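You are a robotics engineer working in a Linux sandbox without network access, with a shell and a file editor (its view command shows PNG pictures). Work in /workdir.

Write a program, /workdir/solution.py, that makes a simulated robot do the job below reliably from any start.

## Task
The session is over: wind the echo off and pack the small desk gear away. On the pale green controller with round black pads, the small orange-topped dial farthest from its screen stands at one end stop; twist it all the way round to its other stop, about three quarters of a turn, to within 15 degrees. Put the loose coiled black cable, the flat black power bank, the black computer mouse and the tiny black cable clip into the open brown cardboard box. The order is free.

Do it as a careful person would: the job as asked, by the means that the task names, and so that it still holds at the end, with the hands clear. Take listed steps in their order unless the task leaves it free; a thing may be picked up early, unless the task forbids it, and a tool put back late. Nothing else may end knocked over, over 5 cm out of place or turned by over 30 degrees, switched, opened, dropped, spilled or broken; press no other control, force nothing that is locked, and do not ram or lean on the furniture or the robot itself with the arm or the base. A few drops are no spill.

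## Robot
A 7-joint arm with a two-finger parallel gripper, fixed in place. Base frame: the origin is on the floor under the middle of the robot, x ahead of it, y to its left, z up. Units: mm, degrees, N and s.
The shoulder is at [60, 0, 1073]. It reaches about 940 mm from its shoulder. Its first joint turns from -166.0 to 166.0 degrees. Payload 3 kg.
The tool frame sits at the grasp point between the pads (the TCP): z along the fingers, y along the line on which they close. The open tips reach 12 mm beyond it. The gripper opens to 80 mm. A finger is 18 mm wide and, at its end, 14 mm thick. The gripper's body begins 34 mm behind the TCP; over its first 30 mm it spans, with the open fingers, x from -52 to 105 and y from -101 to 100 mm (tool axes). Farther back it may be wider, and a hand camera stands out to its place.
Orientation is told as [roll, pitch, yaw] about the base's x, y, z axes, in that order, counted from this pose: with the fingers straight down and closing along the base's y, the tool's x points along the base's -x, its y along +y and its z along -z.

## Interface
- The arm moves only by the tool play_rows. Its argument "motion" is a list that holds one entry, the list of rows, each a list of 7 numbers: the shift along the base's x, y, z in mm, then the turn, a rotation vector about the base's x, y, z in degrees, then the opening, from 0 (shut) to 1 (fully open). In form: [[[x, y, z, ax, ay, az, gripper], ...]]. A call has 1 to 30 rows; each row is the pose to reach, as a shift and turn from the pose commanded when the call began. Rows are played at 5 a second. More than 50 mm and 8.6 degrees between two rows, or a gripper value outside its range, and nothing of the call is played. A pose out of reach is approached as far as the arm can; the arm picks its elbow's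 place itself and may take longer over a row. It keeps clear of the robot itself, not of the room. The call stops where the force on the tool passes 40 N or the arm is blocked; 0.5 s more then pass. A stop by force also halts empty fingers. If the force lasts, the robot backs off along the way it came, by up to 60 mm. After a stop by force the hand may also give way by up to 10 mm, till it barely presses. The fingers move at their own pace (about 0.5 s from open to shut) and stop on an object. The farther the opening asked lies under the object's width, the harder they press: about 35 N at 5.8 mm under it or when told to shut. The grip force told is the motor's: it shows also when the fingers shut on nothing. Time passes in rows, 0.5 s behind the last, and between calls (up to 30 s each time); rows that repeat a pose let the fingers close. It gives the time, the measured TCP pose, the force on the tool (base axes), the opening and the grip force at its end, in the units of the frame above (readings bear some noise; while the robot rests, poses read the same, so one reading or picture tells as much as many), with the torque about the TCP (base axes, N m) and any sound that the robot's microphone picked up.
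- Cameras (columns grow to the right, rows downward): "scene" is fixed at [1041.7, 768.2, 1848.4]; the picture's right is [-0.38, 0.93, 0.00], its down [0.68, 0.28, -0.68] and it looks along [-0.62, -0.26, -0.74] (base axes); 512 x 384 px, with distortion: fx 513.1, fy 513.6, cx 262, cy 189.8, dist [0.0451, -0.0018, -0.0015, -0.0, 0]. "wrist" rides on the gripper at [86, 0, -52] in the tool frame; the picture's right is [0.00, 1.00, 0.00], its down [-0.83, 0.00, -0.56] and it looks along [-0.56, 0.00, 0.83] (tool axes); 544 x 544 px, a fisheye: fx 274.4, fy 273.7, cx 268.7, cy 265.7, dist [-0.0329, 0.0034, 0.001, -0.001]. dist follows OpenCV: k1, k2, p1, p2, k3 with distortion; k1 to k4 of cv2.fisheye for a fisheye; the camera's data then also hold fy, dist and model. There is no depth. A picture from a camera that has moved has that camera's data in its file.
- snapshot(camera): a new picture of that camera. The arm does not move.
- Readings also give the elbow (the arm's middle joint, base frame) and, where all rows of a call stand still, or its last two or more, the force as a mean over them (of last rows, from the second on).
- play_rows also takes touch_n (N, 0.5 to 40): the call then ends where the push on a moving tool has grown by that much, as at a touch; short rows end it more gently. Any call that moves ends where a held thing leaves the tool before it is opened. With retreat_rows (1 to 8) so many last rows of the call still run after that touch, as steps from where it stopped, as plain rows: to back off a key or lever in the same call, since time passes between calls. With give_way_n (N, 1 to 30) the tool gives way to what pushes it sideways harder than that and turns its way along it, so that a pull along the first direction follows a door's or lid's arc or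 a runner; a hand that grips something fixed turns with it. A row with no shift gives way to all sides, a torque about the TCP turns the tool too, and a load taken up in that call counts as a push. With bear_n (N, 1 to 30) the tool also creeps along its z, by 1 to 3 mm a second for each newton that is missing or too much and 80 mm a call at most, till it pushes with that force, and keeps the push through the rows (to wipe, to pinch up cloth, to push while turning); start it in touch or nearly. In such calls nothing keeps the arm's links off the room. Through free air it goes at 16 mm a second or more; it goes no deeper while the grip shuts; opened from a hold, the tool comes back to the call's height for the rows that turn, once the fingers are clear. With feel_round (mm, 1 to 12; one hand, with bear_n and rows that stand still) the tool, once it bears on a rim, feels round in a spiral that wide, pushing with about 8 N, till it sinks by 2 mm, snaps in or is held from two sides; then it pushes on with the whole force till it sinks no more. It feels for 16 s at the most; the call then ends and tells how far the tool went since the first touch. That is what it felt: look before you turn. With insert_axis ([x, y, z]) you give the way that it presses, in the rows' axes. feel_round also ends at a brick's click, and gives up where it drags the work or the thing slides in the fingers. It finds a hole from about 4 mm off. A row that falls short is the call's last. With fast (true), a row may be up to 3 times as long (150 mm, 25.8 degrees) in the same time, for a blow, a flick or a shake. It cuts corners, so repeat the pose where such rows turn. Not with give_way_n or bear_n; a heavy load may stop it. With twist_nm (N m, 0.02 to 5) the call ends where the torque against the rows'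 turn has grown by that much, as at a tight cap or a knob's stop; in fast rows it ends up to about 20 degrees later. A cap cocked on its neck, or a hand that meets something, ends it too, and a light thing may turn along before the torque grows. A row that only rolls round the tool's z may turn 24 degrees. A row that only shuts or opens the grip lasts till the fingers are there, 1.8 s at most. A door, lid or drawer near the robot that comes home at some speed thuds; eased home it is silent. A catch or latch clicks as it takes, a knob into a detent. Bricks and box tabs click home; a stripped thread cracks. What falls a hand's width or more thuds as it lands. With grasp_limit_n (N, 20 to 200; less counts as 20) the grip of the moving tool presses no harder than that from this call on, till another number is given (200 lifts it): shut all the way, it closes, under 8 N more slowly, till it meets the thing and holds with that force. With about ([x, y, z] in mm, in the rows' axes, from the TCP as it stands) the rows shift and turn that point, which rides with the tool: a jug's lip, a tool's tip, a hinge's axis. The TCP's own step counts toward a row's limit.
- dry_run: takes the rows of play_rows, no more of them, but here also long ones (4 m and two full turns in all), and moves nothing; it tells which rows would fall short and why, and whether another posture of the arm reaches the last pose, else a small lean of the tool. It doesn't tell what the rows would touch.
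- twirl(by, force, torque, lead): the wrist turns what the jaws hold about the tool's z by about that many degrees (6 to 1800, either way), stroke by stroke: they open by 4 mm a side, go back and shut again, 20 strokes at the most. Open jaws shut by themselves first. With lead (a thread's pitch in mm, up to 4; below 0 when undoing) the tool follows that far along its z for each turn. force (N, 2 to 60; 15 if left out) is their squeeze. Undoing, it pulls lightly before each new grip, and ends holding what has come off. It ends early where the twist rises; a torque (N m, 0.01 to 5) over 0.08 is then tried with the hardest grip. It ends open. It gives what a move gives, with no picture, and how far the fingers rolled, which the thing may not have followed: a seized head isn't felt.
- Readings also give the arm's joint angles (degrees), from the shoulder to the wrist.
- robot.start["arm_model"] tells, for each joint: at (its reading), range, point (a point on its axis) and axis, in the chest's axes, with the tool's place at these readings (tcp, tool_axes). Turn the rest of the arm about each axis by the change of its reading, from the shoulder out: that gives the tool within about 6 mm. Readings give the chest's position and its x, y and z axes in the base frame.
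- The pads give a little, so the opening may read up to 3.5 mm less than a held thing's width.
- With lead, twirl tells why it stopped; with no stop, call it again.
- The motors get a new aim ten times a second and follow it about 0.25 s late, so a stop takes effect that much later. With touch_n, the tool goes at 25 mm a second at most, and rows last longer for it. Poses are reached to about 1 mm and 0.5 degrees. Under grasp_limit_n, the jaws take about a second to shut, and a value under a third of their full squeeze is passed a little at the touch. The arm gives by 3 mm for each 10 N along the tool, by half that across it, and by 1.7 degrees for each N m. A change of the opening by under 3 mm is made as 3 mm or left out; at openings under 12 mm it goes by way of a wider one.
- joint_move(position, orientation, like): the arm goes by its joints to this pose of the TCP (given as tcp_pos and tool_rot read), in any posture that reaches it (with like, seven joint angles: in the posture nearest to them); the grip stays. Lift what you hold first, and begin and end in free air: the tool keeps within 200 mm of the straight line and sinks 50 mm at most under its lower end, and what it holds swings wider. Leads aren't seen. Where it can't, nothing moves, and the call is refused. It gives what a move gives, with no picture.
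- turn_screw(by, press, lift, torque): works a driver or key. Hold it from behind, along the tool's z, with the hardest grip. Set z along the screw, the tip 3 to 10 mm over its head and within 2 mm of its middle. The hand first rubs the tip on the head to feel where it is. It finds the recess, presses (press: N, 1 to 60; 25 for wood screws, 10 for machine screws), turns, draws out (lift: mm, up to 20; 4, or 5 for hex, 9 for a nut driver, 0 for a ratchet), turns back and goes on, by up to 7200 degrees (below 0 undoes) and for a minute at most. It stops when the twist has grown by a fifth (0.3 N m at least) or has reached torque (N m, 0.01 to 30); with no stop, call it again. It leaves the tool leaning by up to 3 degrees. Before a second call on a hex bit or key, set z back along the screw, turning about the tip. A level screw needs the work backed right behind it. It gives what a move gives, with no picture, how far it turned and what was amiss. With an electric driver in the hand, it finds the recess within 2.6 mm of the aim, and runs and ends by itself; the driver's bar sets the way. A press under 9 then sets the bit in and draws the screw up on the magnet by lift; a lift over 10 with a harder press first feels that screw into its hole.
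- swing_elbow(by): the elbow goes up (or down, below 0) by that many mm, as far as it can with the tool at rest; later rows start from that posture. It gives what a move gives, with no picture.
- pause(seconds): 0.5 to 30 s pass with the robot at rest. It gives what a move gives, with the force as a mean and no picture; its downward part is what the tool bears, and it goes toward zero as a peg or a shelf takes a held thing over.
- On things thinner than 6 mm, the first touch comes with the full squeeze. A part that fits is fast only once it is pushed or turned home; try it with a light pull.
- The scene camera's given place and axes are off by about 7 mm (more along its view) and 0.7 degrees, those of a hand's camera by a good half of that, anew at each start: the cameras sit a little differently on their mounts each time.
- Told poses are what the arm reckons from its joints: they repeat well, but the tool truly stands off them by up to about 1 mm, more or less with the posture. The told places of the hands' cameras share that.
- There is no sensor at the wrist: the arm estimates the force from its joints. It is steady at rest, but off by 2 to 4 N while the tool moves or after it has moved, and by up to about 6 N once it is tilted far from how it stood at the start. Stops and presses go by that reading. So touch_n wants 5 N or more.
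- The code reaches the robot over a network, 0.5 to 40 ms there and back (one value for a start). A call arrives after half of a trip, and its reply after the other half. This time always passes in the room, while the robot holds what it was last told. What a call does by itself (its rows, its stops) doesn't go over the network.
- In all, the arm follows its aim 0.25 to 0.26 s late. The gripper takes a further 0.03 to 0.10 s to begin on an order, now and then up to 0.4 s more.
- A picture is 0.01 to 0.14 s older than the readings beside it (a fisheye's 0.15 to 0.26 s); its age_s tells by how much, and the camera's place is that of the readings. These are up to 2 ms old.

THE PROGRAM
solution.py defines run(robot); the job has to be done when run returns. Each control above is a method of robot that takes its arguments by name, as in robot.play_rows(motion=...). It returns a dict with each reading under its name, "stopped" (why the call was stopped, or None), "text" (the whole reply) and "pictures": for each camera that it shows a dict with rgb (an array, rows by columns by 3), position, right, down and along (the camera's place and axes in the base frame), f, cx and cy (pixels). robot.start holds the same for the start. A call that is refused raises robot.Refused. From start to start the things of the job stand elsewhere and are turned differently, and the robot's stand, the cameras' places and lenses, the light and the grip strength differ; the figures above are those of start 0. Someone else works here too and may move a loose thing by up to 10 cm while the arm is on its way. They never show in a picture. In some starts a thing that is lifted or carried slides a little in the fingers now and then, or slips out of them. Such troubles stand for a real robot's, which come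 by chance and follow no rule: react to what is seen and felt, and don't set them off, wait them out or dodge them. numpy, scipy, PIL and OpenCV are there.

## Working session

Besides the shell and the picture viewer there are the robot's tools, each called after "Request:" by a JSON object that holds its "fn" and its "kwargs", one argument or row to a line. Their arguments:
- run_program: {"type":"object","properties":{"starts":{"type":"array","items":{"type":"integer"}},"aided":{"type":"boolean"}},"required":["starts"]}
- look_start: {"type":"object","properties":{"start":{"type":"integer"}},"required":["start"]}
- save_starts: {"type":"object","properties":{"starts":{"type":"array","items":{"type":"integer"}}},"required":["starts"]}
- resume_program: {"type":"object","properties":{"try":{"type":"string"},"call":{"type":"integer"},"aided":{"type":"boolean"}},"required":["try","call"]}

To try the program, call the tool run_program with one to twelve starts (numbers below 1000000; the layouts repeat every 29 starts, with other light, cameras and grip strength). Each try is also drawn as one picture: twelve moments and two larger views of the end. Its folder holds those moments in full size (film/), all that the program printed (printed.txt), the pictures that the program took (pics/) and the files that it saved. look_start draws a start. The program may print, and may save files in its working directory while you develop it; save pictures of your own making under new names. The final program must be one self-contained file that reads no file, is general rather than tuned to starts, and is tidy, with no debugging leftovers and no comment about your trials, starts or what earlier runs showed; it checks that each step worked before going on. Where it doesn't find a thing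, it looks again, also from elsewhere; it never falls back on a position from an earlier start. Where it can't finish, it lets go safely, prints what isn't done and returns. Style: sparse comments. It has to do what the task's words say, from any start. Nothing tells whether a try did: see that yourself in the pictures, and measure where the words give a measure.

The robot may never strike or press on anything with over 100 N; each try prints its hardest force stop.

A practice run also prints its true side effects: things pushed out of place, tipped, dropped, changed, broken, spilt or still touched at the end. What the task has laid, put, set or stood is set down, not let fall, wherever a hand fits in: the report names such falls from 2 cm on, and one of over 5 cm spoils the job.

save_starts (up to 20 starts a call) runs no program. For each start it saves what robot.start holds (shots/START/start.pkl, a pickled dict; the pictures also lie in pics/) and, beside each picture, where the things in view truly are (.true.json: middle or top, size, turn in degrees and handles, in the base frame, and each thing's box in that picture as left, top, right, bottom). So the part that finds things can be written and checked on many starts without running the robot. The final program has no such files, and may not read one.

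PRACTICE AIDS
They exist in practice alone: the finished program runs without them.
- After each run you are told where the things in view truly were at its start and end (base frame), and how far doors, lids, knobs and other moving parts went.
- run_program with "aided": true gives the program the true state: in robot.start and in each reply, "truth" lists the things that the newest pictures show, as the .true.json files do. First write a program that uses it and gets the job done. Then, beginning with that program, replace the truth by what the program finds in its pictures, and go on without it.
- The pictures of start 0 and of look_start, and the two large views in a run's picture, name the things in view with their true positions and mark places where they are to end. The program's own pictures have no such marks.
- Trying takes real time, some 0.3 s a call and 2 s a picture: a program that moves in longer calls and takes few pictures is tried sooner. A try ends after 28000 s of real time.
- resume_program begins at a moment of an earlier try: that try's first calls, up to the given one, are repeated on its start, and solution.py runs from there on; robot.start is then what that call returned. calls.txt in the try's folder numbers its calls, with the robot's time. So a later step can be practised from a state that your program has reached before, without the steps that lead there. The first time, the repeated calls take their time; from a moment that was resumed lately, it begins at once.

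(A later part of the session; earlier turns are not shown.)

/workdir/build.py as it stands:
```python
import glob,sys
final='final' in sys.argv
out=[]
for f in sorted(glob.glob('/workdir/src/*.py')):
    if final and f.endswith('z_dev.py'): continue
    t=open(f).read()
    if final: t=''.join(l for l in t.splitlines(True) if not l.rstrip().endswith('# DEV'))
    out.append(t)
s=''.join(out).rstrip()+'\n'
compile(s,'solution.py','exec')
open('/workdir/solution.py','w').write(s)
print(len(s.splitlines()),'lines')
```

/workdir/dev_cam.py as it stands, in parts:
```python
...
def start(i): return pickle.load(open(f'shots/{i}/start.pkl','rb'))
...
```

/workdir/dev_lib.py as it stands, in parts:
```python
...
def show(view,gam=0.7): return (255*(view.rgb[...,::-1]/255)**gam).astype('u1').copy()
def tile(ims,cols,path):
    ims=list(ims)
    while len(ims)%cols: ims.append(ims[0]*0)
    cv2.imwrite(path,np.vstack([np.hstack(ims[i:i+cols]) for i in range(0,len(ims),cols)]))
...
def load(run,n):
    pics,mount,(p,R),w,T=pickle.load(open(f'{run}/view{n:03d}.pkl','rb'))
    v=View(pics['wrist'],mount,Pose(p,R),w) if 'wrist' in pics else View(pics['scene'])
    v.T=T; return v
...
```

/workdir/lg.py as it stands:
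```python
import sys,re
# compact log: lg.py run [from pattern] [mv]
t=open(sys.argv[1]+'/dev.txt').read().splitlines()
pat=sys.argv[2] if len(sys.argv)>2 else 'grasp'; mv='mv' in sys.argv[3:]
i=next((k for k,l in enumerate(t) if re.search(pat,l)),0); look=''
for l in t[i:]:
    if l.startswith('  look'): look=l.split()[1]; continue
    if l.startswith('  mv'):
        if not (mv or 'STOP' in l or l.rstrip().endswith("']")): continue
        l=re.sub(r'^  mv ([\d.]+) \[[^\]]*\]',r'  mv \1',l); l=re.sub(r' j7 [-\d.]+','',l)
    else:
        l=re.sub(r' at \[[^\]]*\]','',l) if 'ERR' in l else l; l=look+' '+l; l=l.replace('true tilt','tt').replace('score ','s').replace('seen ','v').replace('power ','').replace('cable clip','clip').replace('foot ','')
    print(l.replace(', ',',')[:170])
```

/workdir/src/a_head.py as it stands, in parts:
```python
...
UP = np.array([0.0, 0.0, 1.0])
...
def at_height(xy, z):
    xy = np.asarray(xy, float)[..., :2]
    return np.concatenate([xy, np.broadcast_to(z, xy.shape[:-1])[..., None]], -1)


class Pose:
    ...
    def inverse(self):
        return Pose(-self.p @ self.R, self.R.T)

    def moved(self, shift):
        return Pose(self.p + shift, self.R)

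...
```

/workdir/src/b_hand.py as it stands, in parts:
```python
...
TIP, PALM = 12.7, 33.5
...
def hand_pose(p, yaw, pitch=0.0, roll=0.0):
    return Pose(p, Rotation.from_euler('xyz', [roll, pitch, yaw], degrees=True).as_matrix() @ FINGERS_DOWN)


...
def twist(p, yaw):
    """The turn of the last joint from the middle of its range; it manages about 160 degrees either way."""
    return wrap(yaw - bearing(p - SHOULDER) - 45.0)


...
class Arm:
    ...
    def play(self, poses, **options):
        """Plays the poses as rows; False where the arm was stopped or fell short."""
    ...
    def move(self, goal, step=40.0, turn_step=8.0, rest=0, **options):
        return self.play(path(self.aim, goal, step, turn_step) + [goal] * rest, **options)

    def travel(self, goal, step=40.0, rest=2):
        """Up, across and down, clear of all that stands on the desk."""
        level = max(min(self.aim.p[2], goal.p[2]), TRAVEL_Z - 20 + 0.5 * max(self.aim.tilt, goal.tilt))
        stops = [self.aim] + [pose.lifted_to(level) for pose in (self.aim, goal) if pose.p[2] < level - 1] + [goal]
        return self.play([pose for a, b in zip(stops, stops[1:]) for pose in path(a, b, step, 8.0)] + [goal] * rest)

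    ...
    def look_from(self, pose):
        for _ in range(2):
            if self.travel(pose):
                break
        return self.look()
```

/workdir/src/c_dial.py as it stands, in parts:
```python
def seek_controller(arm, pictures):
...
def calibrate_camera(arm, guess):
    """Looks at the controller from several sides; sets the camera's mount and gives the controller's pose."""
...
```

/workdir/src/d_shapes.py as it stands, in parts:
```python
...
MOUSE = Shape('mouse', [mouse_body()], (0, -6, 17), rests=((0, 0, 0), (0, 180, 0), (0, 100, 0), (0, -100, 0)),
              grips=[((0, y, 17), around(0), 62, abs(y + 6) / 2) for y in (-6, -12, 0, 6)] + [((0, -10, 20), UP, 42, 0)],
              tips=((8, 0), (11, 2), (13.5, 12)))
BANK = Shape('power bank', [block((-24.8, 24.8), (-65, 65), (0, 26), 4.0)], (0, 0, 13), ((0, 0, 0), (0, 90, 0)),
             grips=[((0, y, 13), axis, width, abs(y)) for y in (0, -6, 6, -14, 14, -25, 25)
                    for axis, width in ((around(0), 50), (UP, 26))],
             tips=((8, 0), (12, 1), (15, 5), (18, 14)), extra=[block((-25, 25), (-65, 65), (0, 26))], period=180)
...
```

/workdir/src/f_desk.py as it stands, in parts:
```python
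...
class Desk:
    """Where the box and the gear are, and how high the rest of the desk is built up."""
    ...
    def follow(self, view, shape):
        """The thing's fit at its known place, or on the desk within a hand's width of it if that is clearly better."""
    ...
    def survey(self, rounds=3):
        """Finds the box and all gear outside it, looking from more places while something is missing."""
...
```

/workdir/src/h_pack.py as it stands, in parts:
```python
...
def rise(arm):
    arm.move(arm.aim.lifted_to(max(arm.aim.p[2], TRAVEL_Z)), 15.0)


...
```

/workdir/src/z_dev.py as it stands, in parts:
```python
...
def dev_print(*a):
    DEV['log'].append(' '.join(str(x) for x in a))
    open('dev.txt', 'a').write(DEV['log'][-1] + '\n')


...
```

View /workdir/v/z.png

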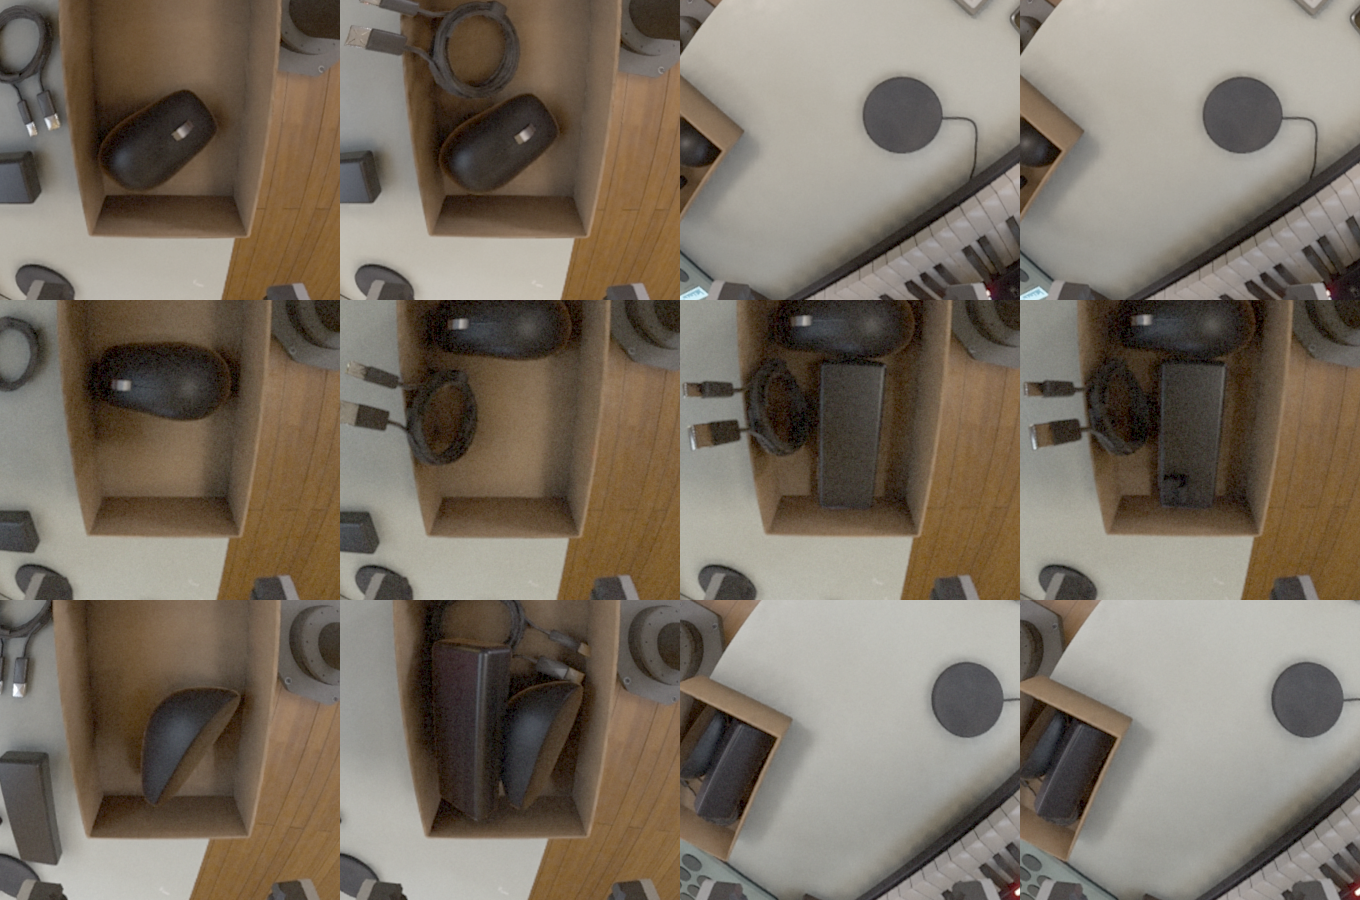

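```bash
cd /workdir && grep -A12 "bank slipped\|clip slipped" runs/010_start2/dev.txt | grep "search" | cut -c1-170; echo; grep -A22 "clip slipped" runs/010_start7/dev.txt runs/010_start5/dev.txt | grep "search" | cut -c1-190; echo; for s in 2 5 7; do python lg.py runs/010_start$s 'search' | grep "search\|place" | head -7 | cut -c1-120; done; grep -h "^place" runs/010*/dev.txt | cut -c1-150; cat runs/010_start7/printed.txt; cat > o.py <<'E'
from dev_lib import *
tile([show(load('runs/010_start2',n),0.6) for n in (45,46,47)]+[show(load('runs/010_start7',n),0.6) for n in (62,63,64)],3,'v/z.png')
E
python o.py
```

```text
search box at [165.3, 448.7, 771.0] yaw -224.4 tilt 0.0 score 0.67 seen 0.85 ERR [-0.7, -0.3, -0.0] -0.4 true tilt 0 foot [740.0, 802.0]
search power bank at [-6.3, 935.2, 753.0] yaw -214.9 tilt 0.0 score 0.55 seen 1.98 ERR [-168.3, 535.2, -23.0] -80.9 true tilt 18 foot [744.0, 809.0]
search power bank at [-67.6, 921.4, 765.0] yaw 54.7 tilt 90.0 score 0.53 seen 2.11 ERR [-229.6, 521.4, -11.0] 8.7 true tilt 18 foot [744.0, 809.0]
search cable clip at [340.8, 559.2, 751.5] yaw -100.0 tilt 0.0 score 0.91 seen 3.00 ERR [-1.2, -1.8, 0.5] -3.0 true tilt 0 foot [740.0, 763.0]
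search box at [165.3, 448.4, 771.0] yaw -224.5 tilt 0.0 score 0.67 seen 0.86 ERR [-0.7, -0.6, -0.0] -0.5 true tilt 0 foot [740.0, 802.0]
search power bank at [-6.3, 935.0, 753.0] yaw -214.8 tilt 0.0 score 0.55 seen 1.97 ERR [-168.3, 535.0, -23.0] -80.8 true tilt 18 foot [744.0, 809.0]
search power bank at [-67.5, 921.6, 765.0] yaw 54.6 tilt 90.0 score 0.53 seen 2.09 ERR [-229.5, 521.6, -11.0] 8.6 true tilt 18 foot [744.0, 809.0]
search cable clip at [-80.5, 915.6, 751.5] yaw -218.1 tilt 0.0 score 0.56 seen 2.00 ERR [-289.5, 463.6, -3.5] -164.1 true tilt 0 foot [744.0, 767.0]
search cable clip at [-72.6, 910.2, 751.0] yaw -34.8 tilt 90.0 score 0.62 seen 2.00 ERR [-281.6, 458.2, -4.0] 19.2 true tilt 0 foot [744.0, 767.0]

runs/010_start7/dev.txt-search box at [240.7, 507.0, 771.0] yaw -215.9 tilt 0.0 score 0.75 seen 0.96 ERR [0.7, -2.0, -0.0] 0.1 true tilt 0 foot [740.0, 802.0]
runs/010_start7/dev.txt-search cable clip at [44.0, 947.1, 751.5] yaw -148.4 tilt 0.0 score 0.57 seen 2.00 ERR [-253.0, 464.1, -3.5] -100.4 true tilt 0 foot [744.0, 767.0]
runs/010_start7/dev.txt-search cable clip at [-0.4, 972.9, 751.0] yaw -39.4 tilt 90.0 score 0.61 seen 2.00 ERR [-297.4, 489.9, -4.0] 8.6 true tilt 0 foot [744.0, 767.0]
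runs/010_start5/dev.txt-search box at [204.0, 556.9, 771.0] yaw -225.7 tilt 0.0 score 0.93 seen 0.89 ERR [0.0, -1.1, -0.0] 0.3 true tilt 0 foot [740.0, 802.0]
runs/010_start5/dev.txt-search cable clip at [112.5, 653.9, 751.5] yaw -109.9 tilt 0.0 score 0.95 seen 1.64 ERR [0.5, -1.1, 0.5] 1.1 true tilt 0 foot [740.0, 763.0]

 search box yaw -225.3 tilt 0.0 s0.70 v0.95 ERR [-0.2,0.3,-0.0] -0.3 tt 0 [740.0,802.0]
9 search mouse yaw -161.4 tilt 0.0 s0.83 v2.99 ERR [-0.3,0.5,0.5] -1.4 tt 0 [740.0,783.0]
9 search bank yaw -225.4 tilt 0.0 s0.90 v3.00 ERR [-0.5,0.4,-0.0] -0.4 tt 0 [740.0,766.0]
9 search cable yaw -213.6 tilt 0.0 s0.79 v3.00 ERR [-1.2,-0.8,-0.0] -0.6 tt 0 [740.0,754.0]
9 search clip yaw -99.8 tilt 0.0 s0.91 v3.00 ERR [-1.0,-1.6,0.5] -2.8 tt 0 [740.0,763.0]
14 search box yaw -225.4 tilt 0.0 s0.70 v0.95 ERR [-0.7,0.3,-0.0] -0.4 tt 0 [740.0,802.0]
16 search mouse yaw -220.5 tilt 0.0 s0.33 v3.00 ERR [95.5,144.1,-3.5] -33.5 tt 0 [744.0,787.0]
 search box yaw -224.7 tilt 0.0 s0.91 v1.00 ERR [0.4,-1.2,-0.0] 0.3 tt 0 [740.0,802.0]
9 search mouse yaw -50.8 tilt 0.0 s0.94 v2.91 ERR [0.2,-0.3,0.5] 0.2 tt 0 [740.0,783.0]
9 search bank yaw -224.6 tilt 0.0 s0.84 v3.00 ERR [-0.3,-1.4,-0.0] 0.4 tt 0 [740.0,766.0]
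9 search cable yaw 45.0 tilt 0.0 s0.81 v3.00 ERR [0.7,0.3,-0.0] -0.0 tt 0 [740.0,754.0]
9 search clip yaw -110.6 tilt 0.0 s0.95 v3.00 ERR [-0.6,-1.6,0.5] -0.6 tt 0 [740.0,763.0]
10 search box yaw -224.9 tilt 0.0 s0.49 v0.73 ERR [1.4,-1.5,0.0] 0.1 tt 0 [740.0,802.0]
13 search box yaw -224.7 tilt 0.0 s0.94 v1.00 ERR [0.6,-0.8,0.0] 0.3 tt 0 [740.0,802.0]
 search box yaw -215.8 tilt 0.0 s0.75 v1.00 ERR [0.3,-1.4,-0.0] 0.2 tt 0 [740.0,802.0]
9 search mouse yaw 45.7 tilt 0.0 s0.91 v2.59 ERR [-0.3,-1.0,0.5] 0.7 tt 0 [740.0,783.0]
9 search bank yaw 46.7 tilt 0.0 s0.96 v3.00 ERR [0.6,-1.1,-0.0] -0.3 tt 0 [740.0,766.0]
9 search cable yaw -231.2 tilt 0.0 s0.82 v2.85 ERR [-0.1,-1.9,0.0] -0.2 tt 0 [740.0,754.0]
9 search clip yaw -10.9 tilt 0.0 s0.96 v3.00 ERR [1.3,-1.0,0.5] 1.1 tt 0 [740.0,763.0]
14 search box yaw -216.3 tilt 0.0 s0.72 v1.00 ERR [0.8,-1.6,-0.0] -0.3 tt 0 [740.0,802.0]
16 search mouse yaw -227.8 tilt 0.0 s0.35 v3.00 ERR [-23.9,282.1,-3.5] -87.8 tt 119 [721.0,809.0]
place box at [205.3, 556.7, 771.0] yaw -225.5 tilt 0.0 score 0.38 seen 0.46 ERR [1.3, -1.3, 0.0] 0.5 true tilt 0 foot [740.0, 802.0]
place box at [240.6, 507.8, 771.0] yaw -216.3 tilt 0.0 score 0.57 seen 0.62 ERR [0.6, -1.2, -0.0] -0.3 true tilt 0 foot [740.0, 802.0]
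Not done: there is no room to grasp the power bank
Not done: there is no room to grasp the cable clip
```

View /workdir/v/z.png

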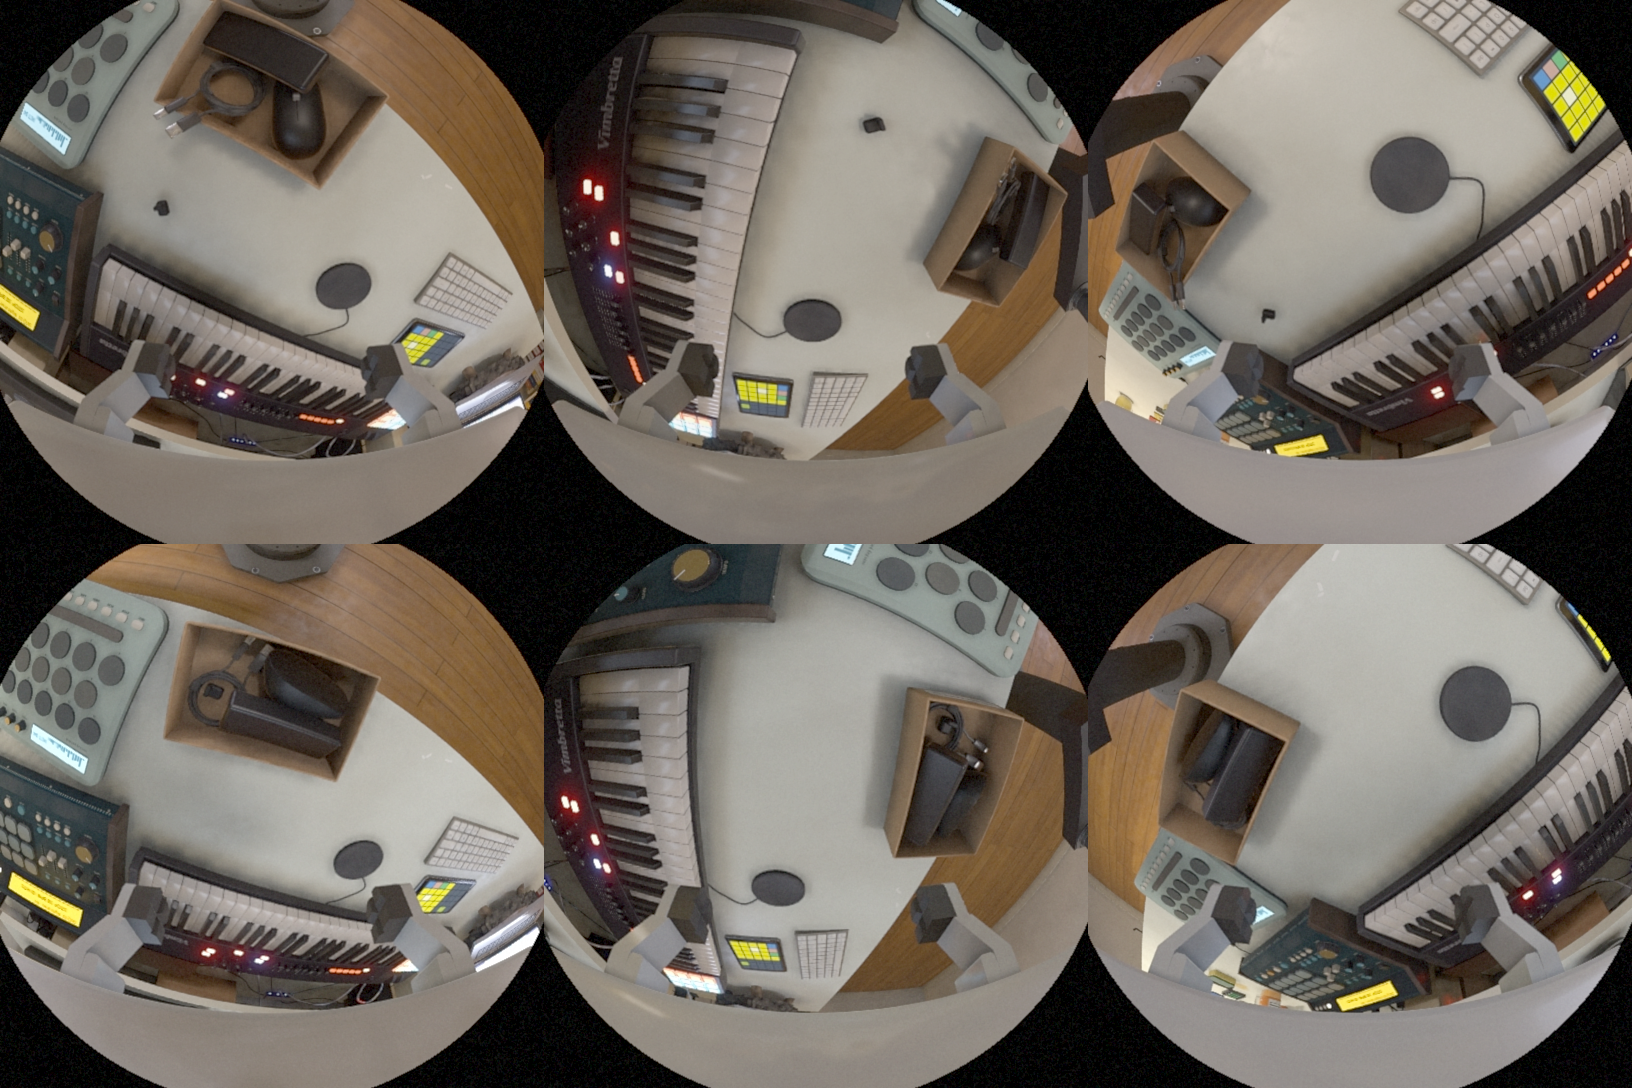

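```bash
cd /workdir && cp src/y_run.py /tmp/y_run.keep && cat > src/y_run.py <<'E'
def run(robot):
    arm = Arm(robot)
    controller = calibrate_camera(arm, seek_controller(arm, robot.start['pictures']))
    desk = Desk(arm, controller)
    desk.survey()
    for shape, sgn, n in ((BANK, 1, 8), (MOUSE, 1, 8), (BANK, -1, 5), (MOUSE, -1, 5)):
        pose = desk.poses[shape]
        yaw = min((pose.yaw, pose.yaw + 180), key=lambda y: abs(twist(pose.p, y)))
        top = pose(shape.hull)[:, 2].max()
        hand = hand_pose(at_height(pose([0, -10 * (shape is MOUSE), 0]), top + TIP), yaw)
        arm.opening = 20.0
        arm.travel(hand.moved(15 * UP))
        arm.move(hand.moved(-6 * UP), 2.0, touch_n=5)
        arm.play([arm.aim] * 4, bear_n=n)
        arm.aim = arm.tool
        arm.move(arm.aim.moved(30 * sgn * pose.R[:, 0]), 4.0, bear_n=n)
        arm.aim = arm.tool
        rise(arm)
        arm.opening = 80.0
        fit = desk.follow(arm.look_from(arm.aim), shape)
        desk.poses[shape] = fit.pose
        dev_print('DRAG', shape.name, n, np.round((pose.inverse() @ fit.pose).p, 1), round((pose.inverse() @ fit.pose).yaw, 1))
E
python build.py; cp /tmp/y_run.keep src/y_run.py
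```

```text
1391 lines
```

Request:
{"fn": "run_program", "kwargs": {
  "starts": [5],
  "aided": true
}}

```text
start 5: the program ran to its end; ended at 108 s after 49 calls; force stops 0; side effects: none; picture: runs/011_start5/film.png
truly, at the start (base frame, mm): pad controller echo dial middle [621.0, 326.0, 768.0], turned to 270.0 degrees (shut 0.0, open 270.0); coiled cable middle [353.0, 629.0, 747.0], turned 45.0 degrees; tape box middle [201.0, 555.0, 771.0], turned -45.0 degrees; power bank middle [256.0, 808.0, 753.0], turned -45.0 degrees; computer mouse middle [99.0, 710.0, 761.0], turned -51.0 degrees; cable clip middle [16.0, 776.0, 751.0], turned -110.0 degrees; pad controller rec key middle [310.0, 399.0, 762.0], slid to -0.0 (shut 0.0, open 2.0); pad controller stop key middle [325.0, 377.0, 762.0], slid to -0.0 (shut 0.0, open 2.0); pad controller pad one middle [366.0, 432.0, 762.0], slid to -0.0 (shut 0.0, open 2.0); pad controller play key middle [340.0, 356.0, 762.0], slid to -0.0 (shut 0.0, open 2.0); pad controller undo key middle [355.0, 335.0, 762.0], slid to -0.0 (shut 0.0, open 2.0); pad controller pad two middle [395.0, 391.0, 762.0], slid to -0.0 (shut 0.0, open 2.0); pad controller pad six middle [418.0, 438.0, 762.0], slid to -0.0 (shut 0.0, open 2.0); pad controller save key middle [370.0, 313.0, 762.0], slid to -0.0 (shut 0.0, open 2.0); pad controller roll pad middle [389.0, 326.0, 762.0], slid to -0.0 (shut 0.0, open 2.0); pad controller pad three middle [423.0, 350.0, 762.0], slid to -0.0 (shut 0.0, open 2.0)
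truly, at the end (base frame, mm): pad controller echo dial middle [621.0, 326.0, 768.0], turned to 270.0 degrees (shut 0.0, open 270.0); coiled cable middle [353.0, 629.0, 747.0], turned 45.0 degrees; tape box middle [201.0, 555.0, 771.0], turned -45.0 degrees; power bank middle [297.0, 730.0, 753.0], turned -45.0 degrees; computer mouse middle [100.0, 714.0, 761.0], turned -44.0 degrees; cable clip middle [16.0, 776.0, 751.0], turned -110.0 degrees; computer mouse scroll wheel middle [118.0, 735.0, 767.0], turned to -0.0 degrees (shut 0.0, open 360.0); charging pad middle [150.0, 857.0, 745.0], turned -45.0 degrees; computer keyboard right key middle [-49.0, 849.0, 747.0], slid to -0.0 (shut 0.0, open 2.0); computer keyboard up key middle [-37.0, 867.0, 748.0], slid to -0.0 (shut 0.0, open 2.0); computer keyboard close bracket key middle [-14.0, 902.0, 751.0], slid to -0.0 (shut 0.0, open 2.0); computer keyboard enter key middle [-34.0, 890.0, 750.0], slid to -0.0 (shut 0.0, open 2.0); computer keyboard down key middle [-67.0, 861.0, 747.0], slid to -0.0 (shut 0.0, open 2.0); computer keyboard slash key middle [-55.0, 879.0, 748.0], slid to -0.0 (shut 0.0, open 2.0); computer keyboard delete key middle [-2.0, 919.0, 753.0], slid to -0.0 (shut 0.0, open 2.0); computer keyboard open bracket key middle [-32.0, 914.0, 751.0], slid to -0.0 (shut 0.0, open 2.0)
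truly, parts that move: pad controller echo dial turns from 0 (shut) to 270 (open) degrees: 270 at the start, 270 to 270 on the way, 270 at the end; pad controller rec key slides from 0 (shut) to 2 (open) mm: -0 at the start, -0 to -0 on the way, -0 at the end; pad controller stop key slides from 0 (shut) to 2 (open) mm: -0 at the start, -0 to -0 on the way, -0 at the end; pad controller pad one slides from 0 (shut) to 2 (open) mm: -0 at the start, -0 to -0 on the way, -0 at the end; pad controller play key slides from 0 (shut) to 2 (open) mm: -0 at the start, -0 to -0 on the way, -0 at the end; pad controller undo key slides from 0 (shut) to 2 (open) mm: -0 at the start, -0 to -0 on the way, -0 at the end; pad controller pad two slides from 0 (shut) to 2 (open) mm: -0 at the start, -0 to -0 on the way, -0 at the end; pad controller pad six slides from 0 (shut) to 2 (open) mm: -0 at the start, -0 to -0 on the way, -0 at the end
```

```bash
cd /workdir && grep "bear\|touch\|DRAG\|follow" runs/011_start5/dev.txt | cut -c1-200
```

```text
  mv 66.6 [256.9, 806.5, 772.7] [238.7, 787.0, 845.5] [0.0, 0.0, 115.4] w 20.2 0.1 F [0.3, 1.9, 2.8] j7 -35.2 {'touch_n': 5}  
  mv 67.9 [256.9, 806.5, 772.7] [239.0, 786.7, 839.6] [-0.1, 0.0, 115.4] w 20.2 0.1 F [-0.4, 0.6, 3.3] j7 -35.1 {'bear_n': 8}  
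  mv 68.6 [217.7, 807.8, 839.6] [237.1, 787.1, 838.5] [-0.1, 0.0, 115.4] w 20.2 0.2 F [-0.2, 0.9, 3.1] j7 -35.0 {'bear_n': 8}  ['out of reach, approached as far as the arm can: row 1 (row 1: the arm i
follow power bank at [257.0, 806.8, 753.0] yaw -224.6 tilt 0.0 score 0.81 seen 1.00 ERR [1.0, -1.2, 0.0] 0.4 true tilt 0 foot [740.0, 766.0]
DRAG power bank 8 [ 0.2 -0.3 -0. ] 0.1
  mv 76.5 [92.3, 703.5, 790.4] [92.7, 705.3, 795.0] [-0.1, 0.0, 129.1] w 19.9 0.1 F [0.0, 0.8, 4.1] j7 -37.8 {'touch_n': 5} STOP stopped in row 11: the force on the tool changed by as much as was aske
  mv 77.8 [92.7, 705.3, 795.0] [92.7, 705.5, 794.9] [-0.1, -0.2, 129.1] w 19.9 0.2 F [-0.5, 1.3, 8.3] j7 -37.9 {'bear_n': 8}  
  mv 80.0 [111.7, 682.3, 794.9] [111.1, 682.2, 793.0] [-0.2, -0.2, 129.1] w 20.2 0.7 F [-1.0, 2.3, 6.8] j7 -39.1 {'bear_n': 8}  
follow mouse at [106.5, 711.0, 761.5] yaw -45.2 tilt 0.0 score 0.14 seen 1.00 ERR [-9.5, 15.0, 0.5] 1.8 true tilt 0 foot [740.0, 783.0]
DRAG mouse 8 [21.   3.6 -0. ] 4.1
  mv 89.7 [257.0, 806.8, 772.7] [235.8, 785.1, 824.2] [0.1, 0.2, 134.7] w 20.2 0.1 F [0.5, 2.0, 1.8] j7 -56.7 {'touch_n': 5}  
  mv 91.1 [257.0, 806.8, 772.7] [235.7, 785.3, 820.1] [0.1, 0.2, 134.7] w 20.2 0.2 F [0.7, 1.6, 2.7] j7 -56.7 {'bear_n': 5}  
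  mv 93.2 [257.1, 764.2, 820.1] [256.2, 764.5, 814.9] [0.1, 0.2, 134.7] w 20.2 0.0 F [-0.7, 2.3, 1.9] j7 -58.0 {'bear_n': 5}  
follow power bank at [262.3, 812.1, 753.0] yaw -222.5 tilt 0.0 score 0.01 seen 1.00 ERR [-34.7, 82.1, 0.0] 2.5 true tilt 0 foot [740.0, 766.0]
DRAG power bank 5 [-82.6  26.5  -0. ] -0.7
  mv 101.8 [108.9, 689.0, 790.4] [109.2, 689.2, 794.0] [0.2, -0.1, 133.4] w 20.2 0.1 F [-0.5, 1.1, 1.9] j7 -45.0 {'touch_n': 5} STOP stopped in row 11: the force on the tool changed by as much as was 
  mv 103.2 [109.2, 689.2, 794.0] [109.3, 688.7, 793.5] [0.2, -0.2, 133.4] w 20.2 0.0 F [-2.0, 1.4, 4.7] j7 -45.0 {'bear_n': 5}  
  mv 105.3 [88.7, 710.5, 793.5] [88.5, 710.3, 793.7] [0.1, -0.1, 133.3] w 20.2 0.7 F [2.1, 0.1, 5.8] j7 -43.1 {'bear_n': 5}  
follow mouse at [113.7, 696.6, 761.5] yaw -62.5 tilt 0.0 score 0.08 seen 1.00 ERR [13.7, -17.4, 0.5] -18.5 true tilt 0 foot [740.0, 783.0]
DRAG mouse 5 [-23.6   1.5   0. ] 2.4
```

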